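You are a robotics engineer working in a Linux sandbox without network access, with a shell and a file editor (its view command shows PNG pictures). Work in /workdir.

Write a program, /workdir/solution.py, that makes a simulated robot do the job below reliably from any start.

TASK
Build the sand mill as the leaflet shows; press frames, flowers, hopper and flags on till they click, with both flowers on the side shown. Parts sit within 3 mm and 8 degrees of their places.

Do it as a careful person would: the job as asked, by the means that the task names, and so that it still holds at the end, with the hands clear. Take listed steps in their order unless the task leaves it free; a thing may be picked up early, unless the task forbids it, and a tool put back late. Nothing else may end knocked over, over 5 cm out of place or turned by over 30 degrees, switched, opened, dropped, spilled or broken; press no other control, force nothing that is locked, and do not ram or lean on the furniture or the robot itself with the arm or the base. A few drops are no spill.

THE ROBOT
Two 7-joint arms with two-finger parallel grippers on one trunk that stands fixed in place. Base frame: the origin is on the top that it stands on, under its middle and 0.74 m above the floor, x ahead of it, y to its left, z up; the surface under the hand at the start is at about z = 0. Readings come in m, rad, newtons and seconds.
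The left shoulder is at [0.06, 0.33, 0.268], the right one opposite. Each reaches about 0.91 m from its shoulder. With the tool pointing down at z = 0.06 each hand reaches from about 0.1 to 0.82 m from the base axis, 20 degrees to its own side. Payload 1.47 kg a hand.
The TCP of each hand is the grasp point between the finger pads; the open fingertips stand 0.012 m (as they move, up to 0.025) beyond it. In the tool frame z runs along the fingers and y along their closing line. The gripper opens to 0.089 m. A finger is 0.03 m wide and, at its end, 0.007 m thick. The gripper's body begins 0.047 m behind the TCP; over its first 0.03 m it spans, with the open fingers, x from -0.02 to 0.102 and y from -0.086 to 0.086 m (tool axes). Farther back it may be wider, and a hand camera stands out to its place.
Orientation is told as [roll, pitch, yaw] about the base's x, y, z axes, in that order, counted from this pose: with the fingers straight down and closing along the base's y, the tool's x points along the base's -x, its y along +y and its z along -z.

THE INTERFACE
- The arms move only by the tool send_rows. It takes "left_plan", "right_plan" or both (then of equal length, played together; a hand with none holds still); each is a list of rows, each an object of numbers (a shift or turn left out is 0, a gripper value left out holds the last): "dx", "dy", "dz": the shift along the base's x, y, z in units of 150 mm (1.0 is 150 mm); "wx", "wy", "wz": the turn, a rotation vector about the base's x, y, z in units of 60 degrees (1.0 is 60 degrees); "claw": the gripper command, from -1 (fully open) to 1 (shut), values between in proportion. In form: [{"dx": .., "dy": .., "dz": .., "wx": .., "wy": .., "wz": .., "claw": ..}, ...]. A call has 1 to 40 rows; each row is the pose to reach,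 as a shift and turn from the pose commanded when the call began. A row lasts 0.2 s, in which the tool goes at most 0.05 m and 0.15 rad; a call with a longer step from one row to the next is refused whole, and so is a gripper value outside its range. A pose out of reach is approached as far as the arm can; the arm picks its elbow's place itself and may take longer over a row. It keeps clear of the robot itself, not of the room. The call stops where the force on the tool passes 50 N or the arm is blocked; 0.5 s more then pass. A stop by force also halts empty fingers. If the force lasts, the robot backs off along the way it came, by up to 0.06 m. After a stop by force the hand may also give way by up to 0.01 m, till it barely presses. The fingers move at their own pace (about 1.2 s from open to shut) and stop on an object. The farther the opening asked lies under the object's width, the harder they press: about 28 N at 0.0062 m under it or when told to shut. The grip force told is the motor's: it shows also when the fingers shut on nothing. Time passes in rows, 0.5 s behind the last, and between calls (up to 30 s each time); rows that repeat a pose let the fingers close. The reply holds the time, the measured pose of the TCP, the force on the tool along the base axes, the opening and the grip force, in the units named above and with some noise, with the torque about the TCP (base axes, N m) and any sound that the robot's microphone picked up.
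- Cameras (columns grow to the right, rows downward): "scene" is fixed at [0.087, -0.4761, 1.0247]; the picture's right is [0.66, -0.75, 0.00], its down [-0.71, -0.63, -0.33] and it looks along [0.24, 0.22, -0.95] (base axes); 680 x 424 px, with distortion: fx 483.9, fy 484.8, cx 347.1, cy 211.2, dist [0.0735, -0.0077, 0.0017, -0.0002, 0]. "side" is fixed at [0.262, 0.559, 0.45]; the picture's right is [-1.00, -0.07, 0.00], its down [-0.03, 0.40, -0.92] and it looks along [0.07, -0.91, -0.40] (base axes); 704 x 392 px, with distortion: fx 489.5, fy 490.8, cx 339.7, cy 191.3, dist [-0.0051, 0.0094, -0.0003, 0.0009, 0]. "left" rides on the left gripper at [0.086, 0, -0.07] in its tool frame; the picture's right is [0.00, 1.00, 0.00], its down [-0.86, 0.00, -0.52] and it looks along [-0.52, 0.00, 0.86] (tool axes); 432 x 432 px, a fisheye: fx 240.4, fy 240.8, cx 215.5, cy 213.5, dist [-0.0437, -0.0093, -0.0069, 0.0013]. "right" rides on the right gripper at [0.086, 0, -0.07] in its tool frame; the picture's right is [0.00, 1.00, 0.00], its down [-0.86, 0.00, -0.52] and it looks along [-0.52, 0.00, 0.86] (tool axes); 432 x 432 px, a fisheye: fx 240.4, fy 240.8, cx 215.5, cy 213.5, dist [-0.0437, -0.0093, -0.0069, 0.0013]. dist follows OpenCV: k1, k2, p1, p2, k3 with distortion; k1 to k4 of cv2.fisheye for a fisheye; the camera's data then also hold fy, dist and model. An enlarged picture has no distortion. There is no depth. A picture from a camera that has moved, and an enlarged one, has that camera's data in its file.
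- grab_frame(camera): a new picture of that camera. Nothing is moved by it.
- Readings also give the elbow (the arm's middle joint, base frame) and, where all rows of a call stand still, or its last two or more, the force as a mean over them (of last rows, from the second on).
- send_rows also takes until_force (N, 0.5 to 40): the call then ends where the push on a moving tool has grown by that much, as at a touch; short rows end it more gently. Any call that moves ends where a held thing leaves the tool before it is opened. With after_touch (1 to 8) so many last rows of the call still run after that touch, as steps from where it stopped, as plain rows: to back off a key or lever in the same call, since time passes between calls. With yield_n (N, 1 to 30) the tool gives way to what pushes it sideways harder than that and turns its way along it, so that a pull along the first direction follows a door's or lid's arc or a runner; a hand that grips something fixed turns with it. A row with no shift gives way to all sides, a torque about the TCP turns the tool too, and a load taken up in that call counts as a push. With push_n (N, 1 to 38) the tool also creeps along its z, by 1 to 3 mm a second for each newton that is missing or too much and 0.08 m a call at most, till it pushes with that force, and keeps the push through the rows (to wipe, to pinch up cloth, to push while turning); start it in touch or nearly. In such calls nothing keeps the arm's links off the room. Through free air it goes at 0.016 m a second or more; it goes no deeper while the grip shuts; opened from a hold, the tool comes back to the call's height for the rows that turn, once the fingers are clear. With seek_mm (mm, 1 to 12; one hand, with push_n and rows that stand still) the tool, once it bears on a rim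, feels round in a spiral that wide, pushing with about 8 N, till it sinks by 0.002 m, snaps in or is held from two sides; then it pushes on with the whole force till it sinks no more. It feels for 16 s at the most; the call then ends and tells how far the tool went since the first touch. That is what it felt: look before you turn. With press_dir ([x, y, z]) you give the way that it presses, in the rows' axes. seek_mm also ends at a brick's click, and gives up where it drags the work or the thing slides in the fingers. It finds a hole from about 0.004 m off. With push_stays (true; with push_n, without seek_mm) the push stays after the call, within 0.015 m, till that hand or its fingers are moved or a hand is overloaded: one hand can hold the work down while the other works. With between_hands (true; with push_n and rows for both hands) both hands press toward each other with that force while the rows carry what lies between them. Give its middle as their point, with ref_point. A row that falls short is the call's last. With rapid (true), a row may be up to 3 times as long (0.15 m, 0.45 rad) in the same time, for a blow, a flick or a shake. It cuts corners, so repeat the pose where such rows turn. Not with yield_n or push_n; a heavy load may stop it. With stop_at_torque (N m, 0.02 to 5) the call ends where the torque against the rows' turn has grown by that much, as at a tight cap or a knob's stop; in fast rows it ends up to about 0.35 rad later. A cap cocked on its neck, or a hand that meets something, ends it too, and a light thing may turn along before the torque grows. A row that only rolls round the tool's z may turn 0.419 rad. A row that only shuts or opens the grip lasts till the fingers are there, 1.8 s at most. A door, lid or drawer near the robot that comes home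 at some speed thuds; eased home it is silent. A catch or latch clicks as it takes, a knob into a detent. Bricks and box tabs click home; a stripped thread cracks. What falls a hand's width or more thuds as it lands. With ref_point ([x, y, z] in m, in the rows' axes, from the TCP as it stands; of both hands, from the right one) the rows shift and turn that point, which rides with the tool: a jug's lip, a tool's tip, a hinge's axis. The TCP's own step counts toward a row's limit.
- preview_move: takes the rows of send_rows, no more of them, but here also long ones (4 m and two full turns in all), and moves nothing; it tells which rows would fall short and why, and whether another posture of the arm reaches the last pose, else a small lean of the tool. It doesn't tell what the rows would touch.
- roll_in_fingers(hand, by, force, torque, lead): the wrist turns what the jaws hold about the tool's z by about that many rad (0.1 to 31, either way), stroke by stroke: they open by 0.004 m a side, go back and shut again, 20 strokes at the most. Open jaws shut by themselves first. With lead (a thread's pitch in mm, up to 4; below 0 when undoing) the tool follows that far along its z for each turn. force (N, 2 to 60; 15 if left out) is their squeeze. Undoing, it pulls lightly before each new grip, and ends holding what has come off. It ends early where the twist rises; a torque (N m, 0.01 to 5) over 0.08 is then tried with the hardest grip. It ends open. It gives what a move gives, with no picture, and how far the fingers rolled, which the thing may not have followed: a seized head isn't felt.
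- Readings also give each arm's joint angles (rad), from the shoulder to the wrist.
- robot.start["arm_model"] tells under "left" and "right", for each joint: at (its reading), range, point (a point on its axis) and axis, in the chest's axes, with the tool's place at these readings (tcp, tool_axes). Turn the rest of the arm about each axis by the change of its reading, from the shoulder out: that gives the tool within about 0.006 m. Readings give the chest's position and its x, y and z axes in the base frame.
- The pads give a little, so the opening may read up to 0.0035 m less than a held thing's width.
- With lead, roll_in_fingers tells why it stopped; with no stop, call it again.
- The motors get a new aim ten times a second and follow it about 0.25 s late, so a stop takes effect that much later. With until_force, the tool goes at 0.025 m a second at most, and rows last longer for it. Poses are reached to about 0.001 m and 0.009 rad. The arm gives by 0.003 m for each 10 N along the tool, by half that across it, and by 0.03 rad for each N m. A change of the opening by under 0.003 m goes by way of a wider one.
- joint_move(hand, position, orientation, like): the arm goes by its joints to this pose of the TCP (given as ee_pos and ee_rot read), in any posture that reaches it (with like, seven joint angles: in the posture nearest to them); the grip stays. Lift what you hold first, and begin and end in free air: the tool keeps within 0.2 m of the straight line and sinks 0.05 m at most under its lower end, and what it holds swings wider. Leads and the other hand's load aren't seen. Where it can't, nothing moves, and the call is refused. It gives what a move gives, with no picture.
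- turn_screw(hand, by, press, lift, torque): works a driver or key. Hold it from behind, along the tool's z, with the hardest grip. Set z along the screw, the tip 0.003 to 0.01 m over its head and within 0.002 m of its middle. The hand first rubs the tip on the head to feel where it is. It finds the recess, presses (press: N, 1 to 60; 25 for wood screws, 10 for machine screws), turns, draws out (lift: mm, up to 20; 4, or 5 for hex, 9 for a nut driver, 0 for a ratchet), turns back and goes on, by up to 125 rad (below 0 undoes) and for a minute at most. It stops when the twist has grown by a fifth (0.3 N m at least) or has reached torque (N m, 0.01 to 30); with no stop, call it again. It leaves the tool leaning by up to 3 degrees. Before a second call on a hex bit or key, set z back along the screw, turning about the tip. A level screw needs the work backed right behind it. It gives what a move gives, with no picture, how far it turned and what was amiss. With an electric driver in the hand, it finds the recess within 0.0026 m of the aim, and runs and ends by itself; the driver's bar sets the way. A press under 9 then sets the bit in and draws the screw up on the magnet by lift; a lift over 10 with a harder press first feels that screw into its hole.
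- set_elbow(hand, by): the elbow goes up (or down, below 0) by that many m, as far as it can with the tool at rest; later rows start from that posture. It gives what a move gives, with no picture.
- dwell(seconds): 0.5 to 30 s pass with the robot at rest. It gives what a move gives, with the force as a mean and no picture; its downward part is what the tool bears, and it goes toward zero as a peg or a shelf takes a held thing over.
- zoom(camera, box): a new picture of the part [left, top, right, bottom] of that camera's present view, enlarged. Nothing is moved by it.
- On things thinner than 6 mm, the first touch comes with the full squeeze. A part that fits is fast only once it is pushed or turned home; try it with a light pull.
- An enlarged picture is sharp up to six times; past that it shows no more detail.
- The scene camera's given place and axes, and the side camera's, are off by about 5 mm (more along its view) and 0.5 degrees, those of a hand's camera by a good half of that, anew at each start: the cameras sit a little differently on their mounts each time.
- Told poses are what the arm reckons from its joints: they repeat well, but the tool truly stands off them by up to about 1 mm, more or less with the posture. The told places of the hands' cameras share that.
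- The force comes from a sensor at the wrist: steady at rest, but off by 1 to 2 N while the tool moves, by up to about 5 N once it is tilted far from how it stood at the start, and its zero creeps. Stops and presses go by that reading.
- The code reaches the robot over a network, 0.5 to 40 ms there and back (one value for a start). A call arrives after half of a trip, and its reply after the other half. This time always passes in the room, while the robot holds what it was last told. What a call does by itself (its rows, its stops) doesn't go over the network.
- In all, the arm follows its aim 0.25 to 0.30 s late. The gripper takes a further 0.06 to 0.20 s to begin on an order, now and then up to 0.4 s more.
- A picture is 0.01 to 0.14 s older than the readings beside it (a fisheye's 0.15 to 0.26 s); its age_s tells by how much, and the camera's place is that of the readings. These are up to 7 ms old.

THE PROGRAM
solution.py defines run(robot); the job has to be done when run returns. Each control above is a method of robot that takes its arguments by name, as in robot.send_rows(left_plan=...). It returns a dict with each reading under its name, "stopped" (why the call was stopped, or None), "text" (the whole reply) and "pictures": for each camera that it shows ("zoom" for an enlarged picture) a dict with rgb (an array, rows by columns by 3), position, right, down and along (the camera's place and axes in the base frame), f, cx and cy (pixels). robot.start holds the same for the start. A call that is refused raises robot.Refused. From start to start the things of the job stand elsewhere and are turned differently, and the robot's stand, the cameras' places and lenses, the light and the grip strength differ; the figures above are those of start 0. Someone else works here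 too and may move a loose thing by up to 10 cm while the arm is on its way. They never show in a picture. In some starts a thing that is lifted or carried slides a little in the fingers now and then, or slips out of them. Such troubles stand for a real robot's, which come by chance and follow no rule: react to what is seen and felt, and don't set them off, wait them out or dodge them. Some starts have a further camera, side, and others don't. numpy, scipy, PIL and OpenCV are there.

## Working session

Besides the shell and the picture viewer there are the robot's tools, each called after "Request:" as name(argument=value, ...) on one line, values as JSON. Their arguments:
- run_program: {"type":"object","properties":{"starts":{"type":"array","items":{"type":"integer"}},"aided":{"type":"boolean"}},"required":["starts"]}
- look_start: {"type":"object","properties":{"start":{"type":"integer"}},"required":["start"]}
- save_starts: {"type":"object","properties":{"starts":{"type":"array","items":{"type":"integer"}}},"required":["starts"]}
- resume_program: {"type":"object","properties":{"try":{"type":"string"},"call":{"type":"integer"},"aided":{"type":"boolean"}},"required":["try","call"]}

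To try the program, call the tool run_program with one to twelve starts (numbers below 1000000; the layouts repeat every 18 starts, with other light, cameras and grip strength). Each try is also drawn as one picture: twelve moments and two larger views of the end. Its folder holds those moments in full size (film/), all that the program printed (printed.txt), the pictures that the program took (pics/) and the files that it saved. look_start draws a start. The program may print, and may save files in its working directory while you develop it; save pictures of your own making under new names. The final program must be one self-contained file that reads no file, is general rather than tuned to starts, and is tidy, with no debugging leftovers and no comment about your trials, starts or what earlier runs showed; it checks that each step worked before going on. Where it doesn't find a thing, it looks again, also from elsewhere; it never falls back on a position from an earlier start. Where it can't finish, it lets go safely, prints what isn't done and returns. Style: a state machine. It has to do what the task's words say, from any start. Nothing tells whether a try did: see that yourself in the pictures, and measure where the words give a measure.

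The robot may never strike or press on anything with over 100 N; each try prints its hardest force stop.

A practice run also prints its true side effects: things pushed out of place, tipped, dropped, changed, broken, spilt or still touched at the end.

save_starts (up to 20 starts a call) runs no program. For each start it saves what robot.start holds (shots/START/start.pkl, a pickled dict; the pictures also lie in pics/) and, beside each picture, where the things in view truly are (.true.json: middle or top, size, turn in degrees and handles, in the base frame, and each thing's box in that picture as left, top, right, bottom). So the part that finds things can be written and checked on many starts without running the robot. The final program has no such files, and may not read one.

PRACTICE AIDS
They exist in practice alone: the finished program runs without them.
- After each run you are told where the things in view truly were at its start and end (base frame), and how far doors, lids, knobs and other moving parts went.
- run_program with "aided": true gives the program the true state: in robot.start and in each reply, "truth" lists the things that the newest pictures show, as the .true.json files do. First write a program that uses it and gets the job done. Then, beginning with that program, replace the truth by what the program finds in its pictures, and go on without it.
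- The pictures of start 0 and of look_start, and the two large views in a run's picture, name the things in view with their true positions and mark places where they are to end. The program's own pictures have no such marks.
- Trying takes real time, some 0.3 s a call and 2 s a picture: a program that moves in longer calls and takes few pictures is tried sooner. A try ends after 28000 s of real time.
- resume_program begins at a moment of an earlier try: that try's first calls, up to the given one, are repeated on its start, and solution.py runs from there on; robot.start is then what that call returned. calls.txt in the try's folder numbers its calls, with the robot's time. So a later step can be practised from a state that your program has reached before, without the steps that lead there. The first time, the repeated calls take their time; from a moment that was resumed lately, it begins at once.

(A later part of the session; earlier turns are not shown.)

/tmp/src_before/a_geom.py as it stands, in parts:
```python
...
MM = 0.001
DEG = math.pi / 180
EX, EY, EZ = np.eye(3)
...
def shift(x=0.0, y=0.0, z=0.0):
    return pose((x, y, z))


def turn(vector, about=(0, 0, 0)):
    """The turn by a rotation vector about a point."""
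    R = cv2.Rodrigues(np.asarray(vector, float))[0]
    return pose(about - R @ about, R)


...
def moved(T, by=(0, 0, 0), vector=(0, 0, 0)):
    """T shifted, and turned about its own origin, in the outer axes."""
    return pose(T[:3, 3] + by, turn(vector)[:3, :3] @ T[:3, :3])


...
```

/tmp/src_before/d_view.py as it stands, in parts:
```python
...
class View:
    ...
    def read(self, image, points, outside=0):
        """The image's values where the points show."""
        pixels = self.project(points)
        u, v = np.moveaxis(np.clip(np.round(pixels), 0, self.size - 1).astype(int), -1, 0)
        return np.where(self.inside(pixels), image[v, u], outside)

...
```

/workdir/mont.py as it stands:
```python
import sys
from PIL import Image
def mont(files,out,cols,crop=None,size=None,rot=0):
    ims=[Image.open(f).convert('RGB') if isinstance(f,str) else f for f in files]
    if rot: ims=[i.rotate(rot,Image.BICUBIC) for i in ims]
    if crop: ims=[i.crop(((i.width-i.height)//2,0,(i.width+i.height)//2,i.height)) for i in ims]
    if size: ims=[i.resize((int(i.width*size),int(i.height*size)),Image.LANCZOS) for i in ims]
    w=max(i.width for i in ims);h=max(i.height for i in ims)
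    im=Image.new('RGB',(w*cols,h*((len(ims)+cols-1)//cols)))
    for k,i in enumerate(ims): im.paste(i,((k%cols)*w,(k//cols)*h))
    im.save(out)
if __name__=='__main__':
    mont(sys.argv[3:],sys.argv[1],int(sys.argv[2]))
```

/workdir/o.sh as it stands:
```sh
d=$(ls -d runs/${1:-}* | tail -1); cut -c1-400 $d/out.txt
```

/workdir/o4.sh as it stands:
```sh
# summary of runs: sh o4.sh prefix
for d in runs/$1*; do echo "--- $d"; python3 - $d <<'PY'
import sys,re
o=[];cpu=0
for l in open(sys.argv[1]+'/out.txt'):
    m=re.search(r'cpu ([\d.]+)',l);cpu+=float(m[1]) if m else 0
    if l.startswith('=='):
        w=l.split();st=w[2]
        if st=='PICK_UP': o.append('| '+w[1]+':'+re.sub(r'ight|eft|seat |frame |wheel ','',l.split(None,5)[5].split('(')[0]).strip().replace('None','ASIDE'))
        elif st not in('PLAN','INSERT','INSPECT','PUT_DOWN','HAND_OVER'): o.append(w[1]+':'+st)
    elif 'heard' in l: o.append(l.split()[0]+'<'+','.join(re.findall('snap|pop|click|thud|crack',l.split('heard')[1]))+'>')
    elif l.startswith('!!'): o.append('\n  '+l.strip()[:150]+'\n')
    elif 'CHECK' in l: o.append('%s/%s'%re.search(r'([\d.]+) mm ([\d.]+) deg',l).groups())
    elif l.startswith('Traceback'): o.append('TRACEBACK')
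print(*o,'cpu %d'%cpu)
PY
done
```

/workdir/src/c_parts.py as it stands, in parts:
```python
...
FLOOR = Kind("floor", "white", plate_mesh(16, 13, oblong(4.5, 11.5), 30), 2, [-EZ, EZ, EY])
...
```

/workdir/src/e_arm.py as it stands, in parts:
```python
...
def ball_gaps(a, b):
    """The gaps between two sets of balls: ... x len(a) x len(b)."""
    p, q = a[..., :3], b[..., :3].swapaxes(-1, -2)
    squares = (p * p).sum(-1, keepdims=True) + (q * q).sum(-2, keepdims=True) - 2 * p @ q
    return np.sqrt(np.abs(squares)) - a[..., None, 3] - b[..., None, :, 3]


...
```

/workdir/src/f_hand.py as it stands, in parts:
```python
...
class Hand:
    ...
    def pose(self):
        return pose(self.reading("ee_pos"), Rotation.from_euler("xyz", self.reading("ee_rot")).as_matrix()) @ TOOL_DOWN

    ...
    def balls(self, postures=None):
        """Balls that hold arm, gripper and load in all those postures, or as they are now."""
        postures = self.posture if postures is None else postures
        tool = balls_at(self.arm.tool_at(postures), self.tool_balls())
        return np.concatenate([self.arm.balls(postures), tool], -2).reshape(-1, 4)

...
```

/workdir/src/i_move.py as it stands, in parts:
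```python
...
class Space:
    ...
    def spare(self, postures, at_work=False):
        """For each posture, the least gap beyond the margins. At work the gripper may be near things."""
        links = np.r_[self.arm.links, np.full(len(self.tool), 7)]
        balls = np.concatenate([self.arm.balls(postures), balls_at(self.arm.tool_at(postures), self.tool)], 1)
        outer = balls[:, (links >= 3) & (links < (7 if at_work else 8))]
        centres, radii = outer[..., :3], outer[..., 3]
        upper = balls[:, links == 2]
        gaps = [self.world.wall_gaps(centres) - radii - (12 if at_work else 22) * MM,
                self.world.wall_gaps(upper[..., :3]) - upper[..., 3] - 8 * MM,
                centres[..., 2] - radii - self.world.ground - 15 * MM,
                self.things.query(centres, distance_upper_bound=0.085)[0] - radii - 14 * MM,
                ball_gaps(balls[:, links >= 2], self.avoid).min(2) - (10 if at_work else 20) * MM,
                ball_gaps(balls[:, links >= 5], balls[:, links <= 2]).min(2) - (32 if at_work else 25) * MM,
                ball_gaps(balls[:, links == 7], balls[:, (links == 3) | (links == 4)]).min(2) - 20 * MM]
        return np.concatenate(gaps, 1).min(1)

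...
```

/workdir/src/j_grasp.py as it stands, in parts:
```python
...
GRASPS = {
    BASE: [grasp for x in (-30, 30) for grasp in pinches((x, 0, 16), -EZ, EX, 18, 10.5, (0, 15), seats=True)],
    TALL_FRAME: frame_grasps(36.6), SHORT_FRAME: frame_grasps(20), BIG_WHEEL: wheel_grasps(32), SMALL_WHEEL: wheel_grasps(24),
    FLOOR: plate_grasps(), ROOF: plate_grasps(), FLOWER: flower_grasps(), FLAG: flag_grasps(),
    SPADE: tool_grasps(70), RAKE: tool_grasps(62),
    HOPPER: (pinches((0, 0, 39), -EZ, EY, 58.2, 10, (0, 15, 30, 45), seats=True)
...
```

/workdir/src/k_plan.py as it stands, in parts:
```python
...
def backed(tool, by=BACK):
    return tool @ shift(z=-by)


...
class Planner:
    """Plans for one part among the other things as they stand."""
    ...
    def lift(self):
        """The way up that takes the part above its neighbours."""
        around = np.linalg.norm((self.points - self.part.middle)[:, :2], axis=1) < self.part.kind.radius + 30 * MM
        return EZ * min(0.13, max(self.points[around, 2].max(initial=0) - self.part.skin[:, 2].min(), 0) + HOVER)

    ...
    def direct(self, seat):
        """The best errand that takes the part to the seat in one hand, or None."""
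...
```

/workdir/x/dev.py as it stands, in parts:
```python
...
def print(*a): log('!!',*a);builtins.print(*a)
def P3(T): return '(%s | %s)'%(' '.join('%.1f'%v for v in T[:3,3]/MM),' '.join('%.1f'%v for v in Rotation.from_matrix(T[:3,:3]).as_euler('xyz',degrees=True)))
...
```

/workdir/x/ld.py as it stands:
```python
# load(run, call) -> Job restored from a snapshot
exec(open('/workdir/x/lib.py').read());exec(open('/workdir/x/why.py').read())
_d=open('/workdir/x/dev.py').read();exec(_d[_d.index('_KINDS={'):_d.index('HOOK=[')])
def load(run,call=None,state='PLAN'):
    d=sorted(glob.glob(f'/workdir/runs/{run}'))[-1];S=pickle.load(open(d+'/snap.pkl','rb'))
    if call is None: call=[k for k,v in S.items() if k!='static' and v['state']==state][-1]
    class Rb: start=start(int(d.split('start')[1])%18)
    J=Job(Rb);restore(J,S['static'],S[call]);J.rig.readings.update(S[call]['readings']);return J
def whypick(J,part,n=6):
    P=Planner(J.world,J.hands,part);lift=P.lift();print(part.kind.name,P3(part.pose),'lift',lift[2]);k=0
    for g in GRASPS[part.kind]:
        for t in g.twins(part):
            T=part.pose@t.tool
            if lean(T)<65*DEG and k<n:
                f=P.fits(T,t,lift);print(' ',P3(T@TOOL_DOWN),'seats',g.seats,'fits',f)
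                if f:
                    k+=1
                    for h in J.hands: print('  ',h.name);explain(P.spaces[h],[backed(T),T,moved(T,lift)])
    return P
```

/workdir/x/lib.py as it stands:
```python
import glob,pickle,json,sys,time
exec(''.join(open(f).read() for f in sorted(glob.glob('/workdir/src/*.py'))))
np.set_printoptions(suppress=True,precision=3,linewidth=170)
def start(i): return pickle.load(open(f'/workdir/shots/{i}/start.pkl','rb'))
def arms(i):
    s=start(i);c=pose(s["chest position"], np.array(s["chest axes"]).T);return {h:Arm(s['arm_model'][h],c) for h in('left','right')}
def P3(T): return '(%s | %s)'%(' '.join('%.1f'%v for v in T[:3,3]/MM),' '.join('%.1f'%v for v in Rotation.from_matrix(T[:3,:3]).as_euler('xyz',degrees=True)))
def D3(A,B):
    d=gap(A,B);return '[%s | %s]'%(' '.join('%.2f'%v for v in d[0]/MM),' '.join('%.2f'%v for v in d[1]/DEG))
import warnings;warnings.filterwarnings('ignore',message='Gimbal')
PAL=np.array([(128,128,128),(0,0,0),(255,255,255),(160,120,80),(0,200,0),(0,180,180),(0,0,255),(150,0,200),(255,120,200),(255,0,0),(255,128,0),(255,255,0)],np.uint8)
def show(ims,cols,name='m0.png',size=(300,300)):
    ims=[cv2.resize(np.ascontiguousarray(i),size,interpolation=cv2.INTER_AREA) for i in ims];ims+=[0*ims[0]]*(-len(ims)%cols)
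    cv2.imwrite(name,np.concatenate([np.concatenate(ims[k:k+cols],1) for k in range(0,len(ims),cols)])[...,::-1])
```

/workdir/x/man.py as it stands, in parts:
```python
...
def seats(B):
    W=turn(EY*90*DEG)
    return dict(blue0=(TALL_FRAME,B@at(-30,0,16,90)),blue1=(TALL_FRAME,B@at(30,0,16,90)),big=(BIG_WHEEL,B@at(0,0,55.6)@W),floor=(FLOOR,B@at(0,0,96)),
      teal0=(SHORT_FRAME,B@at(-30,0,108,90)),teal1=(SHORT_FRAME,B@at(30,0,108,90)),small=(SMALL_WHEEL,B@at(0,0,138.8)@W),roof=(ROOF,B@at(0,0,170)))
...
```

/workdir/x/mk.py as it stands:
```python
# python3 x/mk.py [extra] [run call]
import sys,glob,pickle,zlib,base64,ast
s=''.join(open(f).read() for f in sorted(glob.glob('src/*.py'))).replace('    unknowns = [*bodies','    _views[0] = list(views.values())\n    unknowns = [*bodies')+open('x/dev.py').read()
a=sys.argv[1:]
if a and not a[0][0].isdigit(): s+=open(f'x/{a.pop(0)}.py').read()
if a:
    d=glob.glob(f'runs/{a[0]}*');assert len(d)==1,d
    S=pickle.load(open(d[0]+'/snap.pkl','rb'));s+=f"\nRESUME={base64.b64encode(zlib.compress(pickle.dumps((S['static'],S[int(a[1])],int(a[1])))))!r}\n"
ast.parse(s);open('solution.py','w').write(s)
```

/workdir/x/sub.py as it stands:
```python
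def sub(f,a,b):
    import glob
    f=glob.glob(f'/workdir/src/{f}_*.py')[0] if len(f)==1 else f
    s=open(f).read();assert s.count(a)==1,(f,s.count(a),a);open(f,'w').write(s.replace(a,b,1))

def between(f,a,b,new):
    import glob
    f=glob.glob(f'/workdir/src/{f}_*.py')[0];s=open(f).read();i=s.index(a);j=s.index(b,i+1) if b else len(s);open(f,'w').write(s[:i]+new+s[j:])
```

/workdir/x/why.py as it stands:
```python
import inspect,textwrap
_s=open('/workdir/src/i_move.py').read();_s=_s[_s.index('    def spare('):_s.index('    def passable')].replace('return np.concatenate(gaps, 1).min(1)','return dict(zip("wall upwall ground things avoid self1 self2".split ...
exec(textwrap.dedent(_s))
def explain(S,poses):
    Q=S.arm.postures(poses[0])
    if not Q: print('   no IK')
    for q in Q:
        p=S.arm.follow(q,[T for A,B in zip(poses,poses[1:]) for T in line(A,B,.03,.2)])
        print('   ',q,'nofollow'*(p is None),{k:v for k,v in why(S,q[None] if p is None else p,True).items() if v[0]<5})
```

```bash
cd /workdir && export OMP_NUM_THREADS=1 && cat > /tmp/a.py <<'EOF'
exec(open('/workdir/x/ld.py').read())
S=pickle.load(open('runs/033_start2/snap.pkl','rb'));k=[k for k,v in S.items() if k!='static' and v['state']=='PLAN'][0]
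J=load('033_start2');W=J.world
part=[p for p in W.loose if p.kind is FLOOR][0];seat=W.seats[4]
for w in (0.05,0.0888):
  J.rig.readings['left_width']=w
  P=Planner(J.world,J.hands,part);print(P.direct(seat) is not None)
  T=part.pose@GRASPS[FLOOR][0].tool
  explain(P.spaces[J.hands[0]],[backed(T),T,moved(T,P.lift())])
print(P3(W.site))
W.site=shift(.3,.0114)@turn(EZ*-90*DEG)
P=Planner(J.world,J.hands,part);print(P.direct(seat) is not None)
EOF
timeout 100 python3 /tmp/a.py | cut -c1-200 | head -40; sed -n 1,3p x/pl.py >/dev/null; grep -n "start(i)" x/pl.py
```

```text
True
    [ 1.597  0.474  0.     1.847 -0.196  1.318 -0.289]  {'avoid': (4, 17)}
    [ 2.195  0.585 -0.689  1.849  0.131  1.308 -0.545]  {'avoid': (-6, 8)}
    [ 1.01   0.589  0.688  1.825 -0.502  1.42  -0.055]  {'avoid': (4, 17)}
False
    [ 1.597  0.474  0.     1.847 -0.196  1.318 -0.289]  {'avoid': (0, 37)}
    [ 2.195  0.585 -0.689  1.849  0.131  1.308 -0.545]  {'avoid': (-6, 8)}
    [ 1.01   0.589  0.688  1.825 -0.502  1.42  -0.055]  {'avoid': (0, 37)}
(299.4 14.4 0.0 | 0.0 -0.0 -89.6)
False
28:    class Rb: start=start(i)
```

```bash
cd /workdir && export OMP_NUM_THREADS=1 && cat > /tmp/e.py <<'EOF'
exec(open('x/sub.py').read())
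sub('i','''                ball_gaps(balls[:, links >= 2], self.avoid).min(2) - (10 if at_work else 20) * MM,''',
'''                (ball_gaps(balls, self.avoid).min(2) - (10 * (links < 7) if at_work else 20) * MM)[:, links >= 2],''')
EOF
python3 /tmp/e.py && python3 x/mk.py && cp -r src /tmp/src_a && (nohup timeout 1500 python3 x/pl.py 033_start2 0 1 3 5 7 > /tmp/p1.txt 2>&1 & nohup timeout 1500 python3 x/pl.py 14 8 10 12 13 15 > /tmp/p2.txt 2>&1 &) ; sleep 45; cat /tmp/p1.txt /tmp/p2.txt
```

```text
033_start2 site (300.0 11.4 0.0 | 0.0 0.0 -90.0) base (257.2 11.4 0.0 | -0.0 -0.0 3.2) 3s
  base:r(0°,0.1,1s)  blue:l(0°,0.1,2s)  blue:l(0°,0.2,1s)  yellow:r(0°,0.1,0s)  floor:l(15°,2.0,3s)  teal:l(0°,0.2,2s)  teal:r(0°,0.2,1s)  orange:r(15°,0.3,0s)  roof:l(0°,0.2,2s)  flower:r(30°,5.3,16s)14 site (300.0 -43.7 0.0 | 0.0 0.0 -90.0) base (223.3 -43.7 0.0 | 0.0 -0.0 -55.9) 3s
  base:r(0°,0.2,1s)  blue:l(0°,0.1,2s)  blue:l(0°,0.3,1s)  yellow:r(0°,0.1,0s)  floor:l(3°,1.7,3s)  teal:l(0°,0.2,2s)  teal:l(0°,0.2,1s)  orange:r(0°,0.1,0s)  flag:r>ASIDE(2°,1.4,3s)  roof:r(5°,0.6,3s)  flower:r(39°,6.1,16s)
```

Request:
run_program(starts=[11,2,0])

```text
start 11: the program ran to its end; ended at 459 s after 343 calls; force stops 0; side effects: mill flower is still touched; picture: runs/035_start11/film.png
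truly, at the start (base frame, m): green mill base middle [0.315, -0.055, 0.014], turned -87.0 degrees; white mill floor middle [0.184, -0.161, 0.008], turned -100.0 degrees; purple mill roof middle [0.357, -0.218, 0.008], turned -6.0 degrees; yellow mill wheel middle [0.291, 0.095, 0.031], turned -175.0 degrees; orange mill wheel middle [0.215, 0.213, 0.023], turned -160.0 degrees; red toy spade middle [0.39, -0.362, 0.053], turned -90.0 degrees; blue toy rake middle [0.39, -0.428, 0.048], turned -90.0 degrees; white sieve middle [0.436, -0.135, 0.014], turned -66.0 degrees; tall blue frame middle [0.395, 0.24, 0.055], turned -90.0 degrees; short teal frame middle [0.395, 0.19, 0.046], turned -90.0 degrees; tall blue frame middle [0.395, 0.14, 0.055], turned -90.0 degrees; short teal frame middle [0.395, 0.09, 0.046], turned -90.0 degrees; pink flower middle [0.31, -0.366, 0.03], turned -105.0 degrees; yellow flag middle [0.488, -0.081, 0.004], turned -30.0 degrees; pink flower middle [0.27, -0.428, 0.03], turned -90.0 degrees; yellow flag middle [0.3, -0.254, 0.004], turned 38.0 degrees
truly, at the end (base frame, m): green mill base middle [0.314, -0.053, 0.014], turned -87.0 degrees; white mill floor middle [0.314, -0.053, 0.104], turned -87.0 degrees; purple mill roof middle [0.314, -0.053, 0.178], turned -86.0 degrees; yellow mill wheel middle [0.314, -0.058, 0.056], turned 3.0 degrees; orange mill wheel middle [0.315, -0.058, 0.139], turned -177.0 degrees; red toy spade middle [0.39, -0.362, 0.053], turned -90.0 degrees; blue toy rake middle [0.39, -0.428, 0.048], turned -90.0 degrees; white sieve middle [0.436, -0.135, 0.014], turned -66.0 degrees; tall blue frame middle [0.316, -0.083, 0.055], turned -87.0 degrees; short teal frame middle [0.312, -0.023, 0.138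], turned -87.0 degrees; tall blue frame middle [0.312, -0.023, 0.055], turned -87.0 degrees; short teal frame middle [0.316, -0.083, 0.138], turned -87.0 degrees; pink flower middle [0.268, -0.265, 0.07], turned -106.0 degrees; yellow flag middle [0.488, -0.081, 0.004], turned -30.0 degrees; pink flower middle [0.27, -0.428, 0.03], turned -90.0 degrees; yellow flag middle [0.3, -0.254, 0.004], turned 38.0 degrees
INSERT: the blue frame caught on its way in
PICK_UP: seen from close by, the flower needs another grasp
INSERT: joint_move was refused: it found no way there; nothing moved
INSERT: joint_move was refused: it found no way there; nothing moved

start 2: the program ran to its end; ended at 403 s after 295 calls; force stops 0; side effects: none; picture: runs/035_start2/film.png
truly, at the start (base frame, m): green mill base middle [0.257, 0.012, 0.014], turned 3.0 degrees; white mill floor middle [0.108, -0.07, 0.008], turned -113.0 degrees; purple mill roof middle [0.308, -0.175, 0.008], turned -117.0 degrees; yellow mill wheel middle [0.215, 0.161, 0.031], turned 160.0 degrees; orange mill wheel middle [0.195, 0.294, 0.023], turned 180.0 degrees; red toy spade middle [0.34, -0.312, 0.053], turned -90.0 degrees; blue toy rake middle [0.34, -0.378, 0.048], turned -90.0 degrees; white sieve middle [0.401, -0.039, 0.014], turned -159.0 degrees; tall blue frame middle [0.345, 0.29, 0.055], turned -90.0 degrees; short teal frame middle [0.345, 0.24, 0.046], turned -90.0 degrees; tall blue frame middle [0.345, 0.19, 0.055], turned -90.0 degrees; short teal frame middle [0.345, 0.14, 0.046], turned -90.0 degrees; pink flower middle [0.22, -0.312, 0.03], turned -90.0 degrees; yellow flag middle [0.157, -0.413, 0.004], turned -8.0 degrees; pink flower middle [0.29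, -0.362, 0.03], turned -78.0 degrees; yellow flag middle [0.487, -0.331, 0.004], turned 18.0 degrees
truly, at the end (base frame, m): green mill base middle [0.299, 0.013, 0.014], turned -90.0 degrees; white mill floor middle [0.299, 0.013, 0.104], turned -89.0 degrees; purple mill roof middle [0.308, -0.175, 0.008], turned -117.0 degrees; yellow mill wheel middle [0.299, 0.007, 0.056], turned -180.0 degrees; orange mill wheel middle [0.195, 0.294, 0.023], turned 180.0 degrees; red toy spade middle [0.34, -0.312, 0.053], turned -90.0 degrees; blue toy rake middle [0.34, -0.378, 0.048], turned -90.0 degrees; white sieve middle [0.401, -0.039, 0.014], turned -159.0 degrees; tall blue frame middle [0.299, -0.017, 0.055], turned -90.0 degrees; short teal frame middle [0.299, -0.017, 0.138], turned -89.0 degrees; tall blue frame middle [0.299, 0.043, 0.055], turned -89.0 degrees; short teal frame middle [0.298, 0.043, 0.138], turned -90.0 degrees; pink flower middle [0.22, -0.312, 0.03], turned -90.0 degrees; yellow flag middle [0.157, -0.413, 0.004], turned -8.0 degrees; pink flower middle [0.29, -0.362, 0.03], turned -78.0 degrees; yellow flag middle [0.487, -0.331, 0.004], turned 18.0 degrees
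PICK_UP: seen from close by, the floor needs another grasp
PICK_UP: joint_move was refused: it found no way there; nothing moved
PICK_UP: joint_move was refused: it found no way there; nothing moved
PICK_UP: joint_move was refused: it found no way there; nothing moved

start 0: the program ran to its end; ended at 617 s after 406 calls; force stops 0; side effects: none; picture: runs/035_start0/film.png
truly, at the start (base frame, m): green mill base middle [0.35, -0.245, 0.014], turned -89.0 degrees; white mill floor middle [0.265, -0.455, 0.008], turned -90.0 degrees; purple mill roof middle [0.382, -0.444, 0.008], turned 57.0 degrees; yellow mill wheel middle [0.153, -0.165, 0.031], turned 173.0 degrees; orange mill wheel middle [0.269, 0.058, 0.023], turned 180.0 degrees; red toy spade middle [0.39, -0.562, 0.053], turned -90.0 degrees; blue toy rake middle [0.39, -0.628, 0.048], turned -90.0 degrees; white sieve middle [0.208, -0.321, 0.014], turned -178.0 degrees; tall blue frame middle [0.395, 0.04, 0.055], turned -90.0 degrees; short teal frame middle [0.395, -0.01, 0.046], turned -90.0 degrees; tall blue frame middle [0.395, -0.06, 0.055], turned -90.0 degrees; short teal frame middle [0.395, -0.11, 0.046], turned -90.0 degrees; pink flower middle [0.326, -0.595, 0.03], turned -84.0 degrees; yellow flag middle [0.209, -0.373, 0.005], turned 18.0 degrees; pink flower middle [0.27, -0.613, 0.03], turned -90.0 degrees; yellow flag middle [0.307, -0.336, 0.007], turned -8.0 degrees
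truly, at the end (base frame, m): green mill base middle [0.349, -0.245, 0.014], turned -89.0 degrees; white mill floor middle [0.348, -0.244, 0.104], turned 92.0 degrees; purple mill roof middle [0.348, -0.245, 0.178], turned -88.0 degrees; yellow mill wheel middle [0.349, -0.25, 0.056], turned -178.0 degrees; orange mill wheel middle [0.348, -0.25, 0.139], turned -178.0 degrees; red toy spade middle [0.39, -0.562, 0.053], turned -90.0 degrees; blue toy rake middle [0.39, -0.628, 0.048], turned -90.0 degrees; white sieve middle [0.208, -0.321, 0.014], turned -178.0 degrees; tall blue frame middle [0.349, -0.275, 0.055], turned -89.0 degrees; short teal frame middle [0.349, -0.274, 0.138], turned -89.0 degrees; tall blue frame middle [0.348, -0.215, 0.055], turned -89.0 degrees; short teal frame middle [0.347, -0.214, 0.138], turned -89.0 degrees; pink flower middle [0.281, -0.006, 0.008], turned -3.0 degrees; yellow flag middle [0.209, -0.373, 0.005], turned 18.0 degrees; pink flower middle [0.27, -0.613, 0.03], turned -90.0 degrees; yellow flag middle [0.279, -0.059, 0.004], turned -134.0 degrees
INSERT: the flower is not where it was expected
INSERT: the flower is not where it was expected
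INSERT: the flower is not where it was expected
PUT_DOWN: the flower is not where it was expected
```

```bash
cd /workdir && sh o4.sh 035; cat /tmp/p1.txt /tmp/p2.txt; cat o3.sh
```

```text
--- runs/035_start0
0:SURVEY | 57:flag l ASIDE | 75:blue r 1 #103<snap> 0.3/0.3 | 109:blue l 2 #137<snap> 0.5/0.3 | 143:yellow l 3 0.5/0.1 | 175:floor r 4 0.5/0.4 | 204:teal r 5 #228<snap,pop> #229<pop> 0.1/0.2 | 234:teal r 6 #261<snap> 0.2/0.4 | 267:orange r 7 0.5/0.1 | 300:roof r 8 0.4/0.4 | 333:flower r 9 
  !! INSERT: the flower is not where it was expected
 353:RECOVER 
  !! INSERT: the flower is not where it was expected
 359:RECOVER 360:SURVEY 
  !! INSERT: the flower is not where it was expected
 395:RECOVER 
  !! PUT_DOWN: the flower is not where it was expected
 406:FINISH cpu 61
--- runs/035_start11
0:SURVEY | 57:blue l 1 
  !! INSERT: the blue frame caught on its way in
 79:RECOVER #96<snap> 0.6/0.1 | 102:blue l 2 #130<snap> 1.2/0.3 | 136:yellow r 3 1.0/0.1 | 167:floor l 4 0.6/0.1 | 198:teal l 5 #222<pop> #224<snap,pop> 0.1/0.3 | 230:teal r 6 #258<snap> 0.2/0.1 | 264:orange r 7 0.7/0.1 | 295:roof l 8 0.6/0.1 | 325:flower r 9 
  !! PICK_UP: seen from close by, the flower needs another grasp
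 330:RECOVER | 331:flower r 9 
  !! INSERT: joint_move was refused: it found no way there; nothing moved
 341:RECOVER 
  !! INSERT: joint_move was refused: it found no way there; nothing moved
 341:FINISH cpu 49
--- runs/035_start2
0:SURVEY | 61:base r 0 | 81:blue l 1 #107<snap> 0.4/0.3 | 113:blue l 2 #140<snap> 0.5/0.2 | 146:yellow r 3 0.9/0.2 | 179:floor l 4 
  !! PICK_UP: seen from close by, the floor needs another grasp
 185:RECOVER | 186:floor l 4 0.5/0.3 | 221:teal l 5 #246<pop,snap,pop> 0.2/0.3 | 252:teal r 6 #280<snap> 0.2/0.3 | 286:orange r 7 
  !! PICK_UP: joint_move was refused: it found no way there; nothing moved
 290:RECOVER | 290:orange r 7 
  !! PICK_UP: joint_move was refused: it found no way there; nothing moved
 291:RECOVER | 291:orange r 7 
  !! PICK_UP: joint_move was refused: it found no way there; nothing moved
 292:FINISH cpu 45
033_start2 site (300.0 11.4 0.0 | 0.0 0.0 -90.0) base (257.2 11.4 0.0 | -0.0 -0.0 3.2) 3s
  base:r(0°,0.1,1s)  blue:l(0°,0.1,2s)  blue:l(0°,0.2,1s)  yellow:r(0°,0.1,0s)  floor:l(15°,2.0,3s)  teal:l(0°,0.2,2s)  teal:r(0°,0.2,1s)  orange:r(15°,0.3,0s)  roof:l(0°,0.2,2s)  flower:r(30°,5.3,16s)  spade:l>ASIDE(14°,0.3,11s)  spade:l>ASIDE(0°,0.1,9s)  spade:l>ASIDE(0°,0.0,9s)  spade:l>ASIDE(0°,0.0,9s)  spade:l>ASIDE(0°,0.0,12s)  spade:l>ASIDE(0°,0.0,7s)  spade:l>ASIDE(0°,0.0,9s)  spade:l>ASIDE(0°,0.0,8s)  spade:l>ASIDE(0°,0.0,8s)  spade:l>ASIDE(0°,0.1,26s)  spade:l>ASIDE(0°,0.0,13s)  spade:l>ASIDE(0°,0.0,16s)  spade:l>ASIDE(0°,0.0,21s)  spade:l>ASIDE(0°,0.1,21s)  spade:l>ASIDE(0°,0.0,10s)  spade:l>ASIDE(0°,0.0,7s)  spade:l>ASIDE(0°,0.1,7s)  spade:l>ASIDE(0°,0.0,7s)  spade:l>ASIDE(0°,0.0,8s)  spade:l>ASIDE(0°,0.1,9s)  spade:l>ASIDE(0°,0.1,9s)  spade:l>ASIDE(0°,0.0,10s)  spade:l>ASIDE(0°,0.1,9s)  spade:l>ASIDE(0°,0.0,10s)  spade:l>ASIDE(0°,0.1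,9s)  spade:l>ASIDE(0°,0.0,10s)  spade:l>ASIDE(0°,0.0,10s)  spade:l>ASIDE(0°,0.0,10s)  spade:l>ASIDE(0°,0.1,10s)  spade:l>ASIDE(0°,0.0,9s) 
0 site (351.0 -245.4 0.0 | -0.0 -0.0 -88.7) base (351.0 -245.4 0.0 | -0.0 -0.0 -88.7) 3s
  flag:r>ASIDE(15°,0.7,1s)  blue:r(0°,0.1,3s)  blue:r(0°,0.2,2s)  yellow:l(0°,0.1,1s)  floor:r(0°,1.2,3s)  teal:r(0°,0.1,3s)  teal:r(0°,0.1,2s)  orange:r(0°,0.2,0s)  roof:r(1°,1.3,3s)  flower:r(19°,5.1,3s)  flower:r(20°,4.8,1s)  rake:r(14°,1.5,2s)  spade:r(25°,2.4,2s)  hopper:r(15°,1.7,11s)  flag:l>HO(1°,0.2,6s)  flag:l>HO(10°,0.3,2s)  sieve:l(0°,0.5,5s) 
1 site (320.0 -42.0 0.0 | 0.0 0.0 -90.0) base (302.8 -42.0 0.0 | 0.0 -0.0 179.3) 3s
  base:l(0°,0.1,1s)  blue:l(0°,0.1,2s)  blue:l(0°,0.1,1s)  yellow:r(0°,0.1,0s)  flag:l>ASIDE(11°,0.3,1s)  floor:l(0°,0.1,2s)  teal:l(0°,0.1,3s)  teal:l(0°,0.1,3s)  orange:r(3°,0.2,0s)  roof:r(1°,0.3,3s)  flower:r(39°,5.3,20s)  spade:r>ASIDE(0°,0.1,14s)  flower:r(19°,4.9,1s)  rake:r(14°,1.5,1s)  spade:r(24°,2.1,1s)  hopper:r(0°,0.0,7s)  flag:l>HO(1°,0.0,3s)  flag:l>HO(2°,0.2,1s)  sieve:l(0°,0.1,5s) 
3 site (320.0 -11.1 0.0 | 0.0 0.0 -90.0) base (270.8 -31.1 0.0 | 0.0 -0.0 -91.2) 8s
  hopper:r>ASIDE(0°,0.0,1s)  base:l(0°,0.2,1s)  blue:l(0°,0.1,3s)  blue:l(0°,0.2,2s)  yellow:r(0°,0.1,0s)  floor:l(0°,0.2,3s)  teal:l(0°,0.1,2s)  teal:r(0°,0.2,1s)  orange:r(0°,0.3,0s)  flag:r>ASIDE(47°,3.9,2s)  roof:l(3°,0.2,3s)  flower:l(39°,7.2,4s)  spade:r>ASIDE(0°,0.3,21s)  flower:r(39°,5.0,1s)  rake:r(14°,1.7,3s)  spade:l(25°,2.4,2s)  hopper:r(0°,0.0,8s)  flag:l>HO(1°,0.1,3s)  flag:r>HO(1°,0.2,2s)  sieve:r(4°,0.1,6s) 
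5 site (300.0 -53.1 0.0 | 0.0 0.0 -90.0) base (243.6 -53.1 0.0 | 0.0 -0.0 -95.8) 4s
  base:l(0°,0.2,1s)  blue:l(0°,0.1,3s)  blue:l(0°,0.2,1s)  yellow:r(0°,0.1,0s)  floor:r(0°,0.1,2s)  teal:l(0°,0.1,3s)  teal:l(0°,0.1,2s)  orange:r(0°,0.1,0s)  roof:l>HO(0°,0.1,5s)  flower:r(39°,5.2,27s)  spade:r>ASIDE(0°,0.1,15s)  flower:r(29°,5.1,1s)  rake:r(14°,2.0,1s)  spade:r(24°,2.0,2s)  hopper:r(11°,0.8,8s)  flag:r>HO(1°,0.2,3s)  flag:l>HO(2°,0.5,2s)  sieve:l(0°,0.1,5s) 
7 site (300.0 -45.8 0.0 | 0.0 0.0 -90.0) base (259.7 -45.8 0.0 | 0.0 -0.0 163.8) 3s
  base:l(0°,0.2,1s)  blue:l(0°,0.1,2s)  blue:l(0°,0.3,2s)  yellow:r(0°,0.1,1s)  floor:l(0°,1.1,4s)  teal:l(0°,0.1,2s)  teal:r(0°,0.2,1s)  orange:r(0°,0.1,0s)  roof:l(0°,1.0,3s)  flower:r(40°,5.2,3s)  flower:r(30°,5.1,1s)  rake:r(14°,1.5,2s)  spade:r(25°,2.2,1s)  hopper:r(0°,0.0,9s)  flag:l>HO(3°,0.1,3s)  flag:r>HO(5°,0.1,2s)  sieve:l(0°,0.1,5s) 
14 site (300.0 -43.7 0.0 | 0.0 0.0 -90.0) base (223.3 -43.7 0.0 | 0.0 -0.0 -55.9) 3s
  base:r(0°,0.2,1s)  blue:l(0°,0.1,2s)  blue:l(0°,0.3,1s)  yellow:r(0°,0.1,0s)  floor:l(3°,1.7,3s)  teal:l(0°,0.2,2s)  teal:l(0°,0.2,1s)  orange:r(0°,0.1,0s)  flag:r>ASIDE(2°,1.4,3s)  roof:r(5°,0.6,3s)  flower:r(39°,6.1,16s)  spade:r>ASIDE(0°,0.3,18s)  flower:r(39°,5.1,1s)  rake:l(14°,1.7,1s)  spade:r(24°,2.0,1s)  FAIL no way was found to fetch the hopper
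8 site (320.0 -93.2 0.0 | 0.0 0.0 -90.0) base (360.6 -93.2 0.0 | 0.0 -0.0 -142.1) 2s
  base:l(0°,0.1,1s)  blue:l(0°,0.1,3s)  blue:l(0°,0.1,1s)  yellow:r(0°,0.1,0s)  floor:l(0°,0.1,2s)  teal:l(0°,0.1,2s)  teal:r(0°,0.1,1s)  orange:r(0°,0.1,0s)  roof:l(0°,0.3,3s)  flower:r(30°,5.1,3s)  flower:r(39°,5.9,1s)  rake:r(14°,1.5,1s)  spade:r(25°,2.3,1s)  hopper:r(0°,0.0,8s)  flag:l>HO(11°,0.1,3s)  flag:l>HO(16°,0.2,3s)  sieve:r(2°,0.1,17s) 
10 site (300.0 17.9 0.0 | 0.0 0.0 -90.0) base (167.0 17.9 0.0 | 0.0 -0.0 -2.4) 6s
  roof:l>ASIDE(0°,0.0,0s)  sieve:r>ASIDE(0°,0.1,1s)  base:r(0°,0.1,1s)  blue:r(0°,0.2,3s)  blue:r(0°,0.3,1s)  yellow:r(15°,0.3,1s)  floor:l(0°,0.1,4s)  teal:r(0°,0.2,5s)  teal:r(0°,0.2,2s)  orange:r>HO(30°,0.6,3s)  roof:l(0°,0.1,6s)  flower:l(40°,7.3,44s)  flower:l>ASIDE(0°,1.7,20s)  flower:r(30°,5.1,1s)  rake:l(14°,1.9,2s)  spade:l(25°,2.7,1s)  hopper:r(24°,2.7,6s)  flag:l>HO(0°,0.1,3s)  flag:r>HO(36°,2.6,1s)  sieve:r(0°,0.1,4s) 
12 site (340.0 -103.3 0.0 | 0.0 0.0 -90.0) base (390.8 -103.3 0.0 | -0.0 -0.0 -112.8) 3s
  base:l(0°,0.1,1s)  blue:l(0°,0.1,3s)  blue:l(0°,0.1,1s)  yellow:r(2°,0.2,0s)  floor:l(0°,0.2,4s)  teal:l(0°,0.1,2s)  teal:r(0°,0.1,1s)  orange:r(6°,0.2,0s)  roof:l(2°,0.2,2s)  flower:r(39°,5.2,2s)  flower:r(40°,5.7,1s)  rake:r(14°,1.5,2s)  spade:r(25°,2.3,1s)  hopper:r(29°,3.1,8s)  flag:l>HO(3°,0.2,4s)  flag:l>HO(19°,1.0,2s)  sieve:l(0°,0.1,5s) 
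13 site (320.0 -357.4 0.0 | 0.0 0.0 -90.0) base (320.9 -357.4 0.0 | -0.0 -0.0 86.0) 2s
  base:r(0°,2.1,1s)  blue:r(0°,0.5,2s)  blue:r(0°,0.5,1s)  yellow:l(14°,2.5,1s)  floor:r(14°,2.8,3s)  teal:r(0°,0.1,2s)  teal:r(0°,0.1,1s)  orange:r(14°,0.8,0s)  roof:r(0°,0.3,2s)  flower:r(40°,5.1,2s)  flower:r(40°,5.1,1s)  rake:r(14°,1.5,1s)  spade:r(25°,2.4,1s)  hopper:r(0°,0.0,7s)  flag:r>ASIDE(2°,0.2,35s)  flag:l>HO(1°,0.0,20s)  flag:r>HO(4°,0.3,2s)  sieve:l(15°,2.1,10s) 
15 site (280.0 -97.2 0.0 | 0.0 0.0 -90.0) base (262.9 -97.2 0.0 | 0.0 -0.0 -18.6) 3s
  base:l(0°,0.2,1s)  blue:l(0°,0.1,3s)  blue:l(0°,0.1,2s)  yellow:r(0°,0.1,0s)  flag:l>ASIDE(14°,1.2,1s)  floor:l(1°,0.1,2s)  teal:l(0°,0.1,2s)  teal:r(0°,0.2,1s)  orange:r(2°,0.2,0s)  roof:r(1°,0.2,5s)  flower:r(30°,4.9,3s)  spade:r>ASIDE(0°,0.1,11s)  flower:r(20°,5.4,1s)  rake:r(14°,1.7,2s)  spade:r(25°,2.0,1s)  hopper:r(29°,2.7,11s)  flag:l>HO(1°,0.1,3s)  flag:l>HO(4°,1.4,2s)  sieve:l(2°,0.1,5s) 
# compact log: sh o3.sh run [from-regex] [to-regex]
sh o.sh $1 | sed -n "/${2:-.}/,/${3:-ZZZZ}/p" | sed 's/ q\[[^]]*\]//; s/stopped in row.*as was asked.*/STOP/; s/ t=[0-9.]* cpu [0-9.]*//; s/send_rows *//; s/until_force=/u/' | cut -c1-170
```

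```bash
cd /workdir && ls -l --time-style=full-iso runs/035_start*/{solution.py,out.txt,film.png,sv.pkl} | awk '{print $7,$9}'; sh o.sh 035_start11 | sed -n '/== 325/,$p' | cut -c1-220; sh o.sh 035_start2 | sed -n '/== 286/,$p' | cut -c1-220
```

```text
00:00:00.000000000 runs/035_start0/film.png
03:51:01.242134412 runs/035_start0/out.txt
03:36:37.067384030 runs/035_start0/solution.py
03:38:51.594167180 runs/035_start0/sv.pkl
00:00:00.000000000 runs/035_start11/film.png
03:48:16.066513839 runs/035_start11/out.txt
03:36:35.807447393 runs/035_start11/solution.py
03:38:44.838167484 runs/035_start11/sv.pkl
00:00:00.000000000 runs/035_start2/film.png
03:47:00.714145214 runs/035_start2/out.txt
03:36:37.212254986 runs/035_start2/solution.py
03:38:57.610166910 runs/035_start2/sv.pkl
== 325 PLAN clicks 2
== 325 PICK_UP clicks 2 flower right seat 9  (312.2 -364.5 19.3 | -9.0 -5.1 75.2) lean 19 cost 4.8
   #326 t=437.7 cpu 3.1 send_rows  right (495.2 -160.4 272.6 | 0.0 -38.9 150.1) F[-0.4, -0.5, 1.6] w52.4/0
   #327 t=439.9 cpu 0.3 joint_move  right (351.2 -329.7 117.8 | -1.7 -22.1 -168.8) F[0.3, -0.3, 0.7] w52.4/0 q[0.07 -0.12 -0.04 2.48 -0.04 1.16 -0.14] dq 0.04
   #328 t=440.8 cpu 0.0 joint_move  right (337.6 -357.8 107.9 | 0.0 -19.7 -165.2) F[-0.2, 0.0, 0.7] w52.4/0 q[0.04 -0.18 -0.07 2.58 -0.12 1.07 -0.21] dq 0.07
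  fit35 flower s 0.71 c 0.67 n 203 v1 (309.9 -364.7 21.8 | -0.2 0.1 75.3) moved [-1.0 0.1 -0.2 | -0.1 -0.2 0.5]
!! PICK_UP: seen from close by, the flower needs another grasp
== 330 RECOVER clicks 2
   #331 t=442.6 cpu 0.1 send_rows  right (337.8 -357.4 108.0 | 0.0 -19.7 -165.2) F[0.3, -0.1, 0.7] w52.4/0
== 331 PLAN clicks 2
== 331 PICK_UP clicks 2 flower right seat 9  (309.9 -364.7 21.8 | -0.2 0.1 75.3) lean 19 cost 5.1
   #332 t=446.4 cpu 2.9 send_rows  right (337.8 -357.4 108.0 | 0.0 -19.7 -165.2) F[0.4, -0.1, 0.6] w52.4/0
   #333 t=447.3 cpu 0.1 joint_move  right (337.8 -357.3 107.9 | 0.1 -19.7 -164.7) F[0.2, 0.0, 0.7] w52.4/0 q[0.04 -0.18 -0.07 2.58 -0.12 1.07 -0.21] dq 0.07
  fit36 flower s 0.71 c 0.70 n 207 v1 (309.7 -364.6 21.9 | -0.1 0.1 75.3) moved [-0.2 0.1 -0.1 | -0.1 -0.1 0.0]
   #336 t=449.4 cpu 0.1 send_rows  right (330.4 -358.5 89.5 | 0.0 -19.8 -164.7) F[-0.1, 0.0, 1.1] w52.4/0
   #337 t=452.7 cpu 0.0 send_rows until_force=4 right (317.4 -362.4 52.2 | 0.0 -19.9 -164.7) F[0.5, -0.1, 0.7] w52.4/0
   #338 t=454.2 cpu 0.0 send_rows  right (317.5 -362.4 52.3 | 0.0 -19.9 -164.7) F[0.4, -0.1, 0.8] w36.3/28
   #339 t=456.0 cpu 0.0 send_rows  right (317.9 -361.9 76.9 | 0.0 -19.9 -164.7) F[0.5, 0.0, 0.6] w36.3/28
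   #340 t=456.9 cpu 0.0 send_rows  right (317.1 -362.3 97.1 | -0.0 -19.9 -164.6) F[0.3, -0.4, 0.5] w36.3/27
== 340 INSERT clicks 2
   #341 t=458.9 cpu 0.8 joint_move  right (279.9 -266.1 90.1 | -15.7 -28.7 -158.4) F[0.2, -0.3, 1.2] w36.3/28 q[-0.04 -0.11 0.18 2.60 0.18 1.20 -0.29] dq 0.03
   REFUSED joint_move joint_move was refused: it found no way there; nothing moved
!! INSERT: joint_move was refused: it found no way there; nothing moved
== 341 RECOVER clicks 2
== 341 INSERT clicks 2
   REFUSED joint_move joint_move was refused: it found no way there; nothing moved
!! INSERT: joint_move was refused: it found no way there; nothing moved
== 341 FINISH clicks 2
== 286 PLAN clicks 2
== 286 PICK_UP clicks 2 orange wheel right seat 7  (195.7 298.4 21.4 | -89.9 2.4 179.4) lean 0 cost 0.1
   #287 t=392.5 cpu 0.8 send_rows  right (298.1 -17.8 224.5 | -0.1 0.0 -179.1) F[-0.5, 0.2, -0.1] w63.1/0
   #288 t=394.4 cpu 0.5 joint_move  left (195.0 125.7 299.0 | -9.1 -10.8 18.1) F[0.3, -0.2, 0.4] w25.1/0 q[1.20 -1.02 -0.03 2.64 -0.21 1.35 -1.63] dq 0.01
   #289 t=398.3 cpu 0.0 joint_move  left (368.4 267.0 350.1 | 0.2 -19.0 -105.1) F[-0.2, -0.5, 0.3] w25.1/0 q[-0.05 -0.50 0.00 2.18 0.32 1.57 1.24] dq 0.01
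   #290 t=400.0 cpu 0.4 joint_move  right (349.7 55.5 220.9 | 2.8 1.6 -155.5) F[-0.9, 0.2, 0.2] w63.1/0 q[0.92 0.05 0.04 2.00 -0.07 1.09 0.56] dq 0.02
   REFUSED joint_move joint_move was refused: it found no way there; nothing moved
!! PICK_UP: joint_move was refused: it found no way there; nothing moved
== 290 RECOVER clicks 2
== 290 PLAN clicks 2
== 290 PICK_UP clicks 2 orange wheel right seat 7  (195.7 298.4 21.4 | -89.9 2.4 179.4) lean 0 cost 0.1
   #291 t=401.5 cpu 0.5 send_rows  right (349.6 55.1 220.9 | 2.7 1.7 -155.6) F[-0.5, 0.3, 0.0] w63.1/0
   REFUSED joint_move joint_move was refused: it found no way there; nothing moved
!! PICK_UP: joint_move was refused: it found no way there; nothing moved
== 291 RECOVER clicks 2
== 291 PLAN clicks 2
== 291 PICK_UP clicks 2 orange wheel right seat 7  (195.7 298.4 21.4 | -89.9 2.4 179.4) lean 0 cost 0.1
   #292 t=403.1 cpu 0.6 send_rows  right (349.6 55.1 220.9 | 2.7 1.7 -155.6) F[-0.7, 0.1, -0.1] w63.1/0
   REFUSED joint_move joint_move was refused: it found no way there; nothing moved
!! PICK_UP: joint_move was refused: it found no way there; nothing moved
== 292 FINISH clicks 2
```

```bash
cd /workdir && sh o3.sh 035_start0 '== 333' '== 360' ; tail -5 runs/035_start11/calls.txt | cut -c1-400;  tail -7 runs/035_start2/calls.txt | cut -c1-400
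```

```text
== 333 PLAN clicks 2
== 333 PICK_UP clicks 2 flower right seat 9  (327.3 -595.2 21.9 | 0.6 -0.8 36.0) lean 20 cost 5.4
   #334 right (347.3 -226.8 258.1 | 0.0 -0.1 -88.2) F[-0.3, -0.3, 0.2] w52.4/0
   #335 joint_move  left (277.2 -12.0 177.7 | -4.4 8.4 150.1) F[0.2, 0.4, 0.1] w78.9/0 dq 0.00
   #336 joint_move  left (316.0 -60.5 285.6 | 0.1 -18.8 -79.9) F[0.6, 0.0, 0.4] w78.9/0 dq 0.01
   #337 joint_move  right (377.2 -524.2 155.2 | -9.5 -15.5 82.7) F[0.2, -0.1, 0.5] w52.4/0 dq 0.03
   #338 joint_move  right (303.1 -613.9 107.1 | 0.8 -20.9 35.8) F[0.1, 0.4, 0.2] w52.4/0 dq 0.05
  fit35 flower s 0.67 c 0.76 n 441 v2 (326.7 -595.3 21.9 | -0.2 0.0 36.0) moved [-0.6 0.0 -0.1 | -0.2 -0.1 -0.1]
   #342 right (308.3 -608.6 89.2 | 0.0 -19.8 36.0) F[0.1, 0.2, 0.3] w52.4/0
   #343 u4 right (319.5 -599.9 51.8 | 0.0 -19.8 36.0) F[0.0, 0.2, 0.3] w52.4/0
   #344 right (320.3 -600.5 51.8 | 0.0 -19.8 36.0) F[0.3, 0.3, 0.6] w36.3/28
   #345 right (319.8 -600.4 76.8 | 0.0 -19.8 36.0) F[0.2, 0.1, 0.1] w36.3/28
   #346 right (319.9 -599.8 111.3 | 0.0 -19.8 36.1) F[0.0, 0.6, -0.1] w36.3/28
== 346 INSERT clicks 2
   #347 joint_move  right (341.8 -491.4 67.8 | 41.7 -2.8 -15.3) F[-0.2, 0.1, 0.8] w36.3/28 dq 0.05
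   #348 joint_move  right (346.5 -367.1 62.0 | 59.9 54.4 -34.2) F[0.6, -0.1, 2.3] w36.3/28 dq 0.02
   #349 joint_move  left (468.9 -198.9 248.8 | 0.3 -13.8 -150.1) F[0.4, -0.3, 0.3] w78.9/0 dq 0.09
   #350 right (345.6 -337.6 62.5 | 59.7 54.4 -34.7) F[0.3, 0.3, 2.0] w36.3/28
  fit36 flower s 0.60 c 0.51 n 263 v2 (349.3 -307.8 54.8 | 90.4 59.8 0.9) moved [-0.3 -0.2 -0.8 | 0.3 -0.1 -0.5]
  fit36 yellow wheel s 0.80 c 0.97 n 143 v2 (348.5 -244.6 55.6 | 178.6 90.0 90.1) moved [0.0 0.0 0.0 | 0.0 0.0 0.2]
!! INSERT: the flower is not where it was expected
== 353 RECOVER clicks 2
   #354 right (346.7 -367.2 62.3 | 59.7 54.4 -34.7) F[0.2, 0.4, 2.2] w36.3/28
== 354 INSERT clicks 2
   #355 joint_move  right (346.7 -366.9 62.3 | 59.7 54.4 -34.7) F[0.5, 0.5, 2.2] w36.3/28 dq 0.03
   #356 right (346.3 -337.4 62.4 | 59.7 54.4 -34.7) F[0.4, 0.3, 2.3] w36.3/28
  fit37 flower s 0.59 c 0.49 n 267 v2 (349.3 -307.4 54.9 | 90.3 59.8 0.9) moved [-0.9 0.0 -0.6 | 0.2 -0.0 -0.5]
  fit37 yellow wheel s 0.80 c 0.98 n 147 v2 (348.5 -244.6 55.6 | -177.7 90.0 93.8) moved [0.1 0.0 0.0 | 0.0 0.0 0.1]
!! INSERT: the flower is not where it was expected
== 359 RECOVER clicks 2
   #360 right (346.5 -368.2 62.4 | 59.7 54.4 -34.7) F[0.4, 0.5, 2.1] w36.3/28
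== 360 SURVEY clicks 2
337 452.7 s send_rows
338 454.2 s send_rows
339 456.0 s send_rows
340 456.9 s send_rows
341 458.9 s joint_move
286 390.2 s zoom
287 392.5 s send_rows
288 394.4 s joint_move
289 398.3 s joint_move
290 400.0 s joint_move
291 401.5 s send_rows
292 403.1 s send_rows
```

```bash
cd /workdir && python3 mont.py m0.png 1 runs/035_start0/fit035.jpg runs/035_start0/fit036.jpg; ls runs/035_start0/pics | sed -n '100,140p' | tr '\n' ' '
```

```text
111_zoom.png 112_zoom.json 112_zoom.png 115_zoom.json 115_zoom.png 116_zoom.json 116_zoom.png 130_zoom.json 130_zoom.png 131_zoom.json 131_zoom.png 137_zoom.json 137_zoom.png 150_zoom.json 150_zoom.png 151_zoom.json 151_zoom.png 154_zoom.json 154_zoom.png 155_zoom.json 155_zoom.png 169_zoom.json 169_zoom.png 170_zoom.json 170_zoom.png 175_zoom.json 175_zoom.png 176_zoom.json 176_zoom.png 190_zoom.json 190_zoom.png 191_zoom.json 191_zoom.png 194_zoom.json 194_zoom.png 195_zoom.json 195_zoom.png 204_zoom.json 204_zoom.png 205_zoom.json 205_zoom.png 
```

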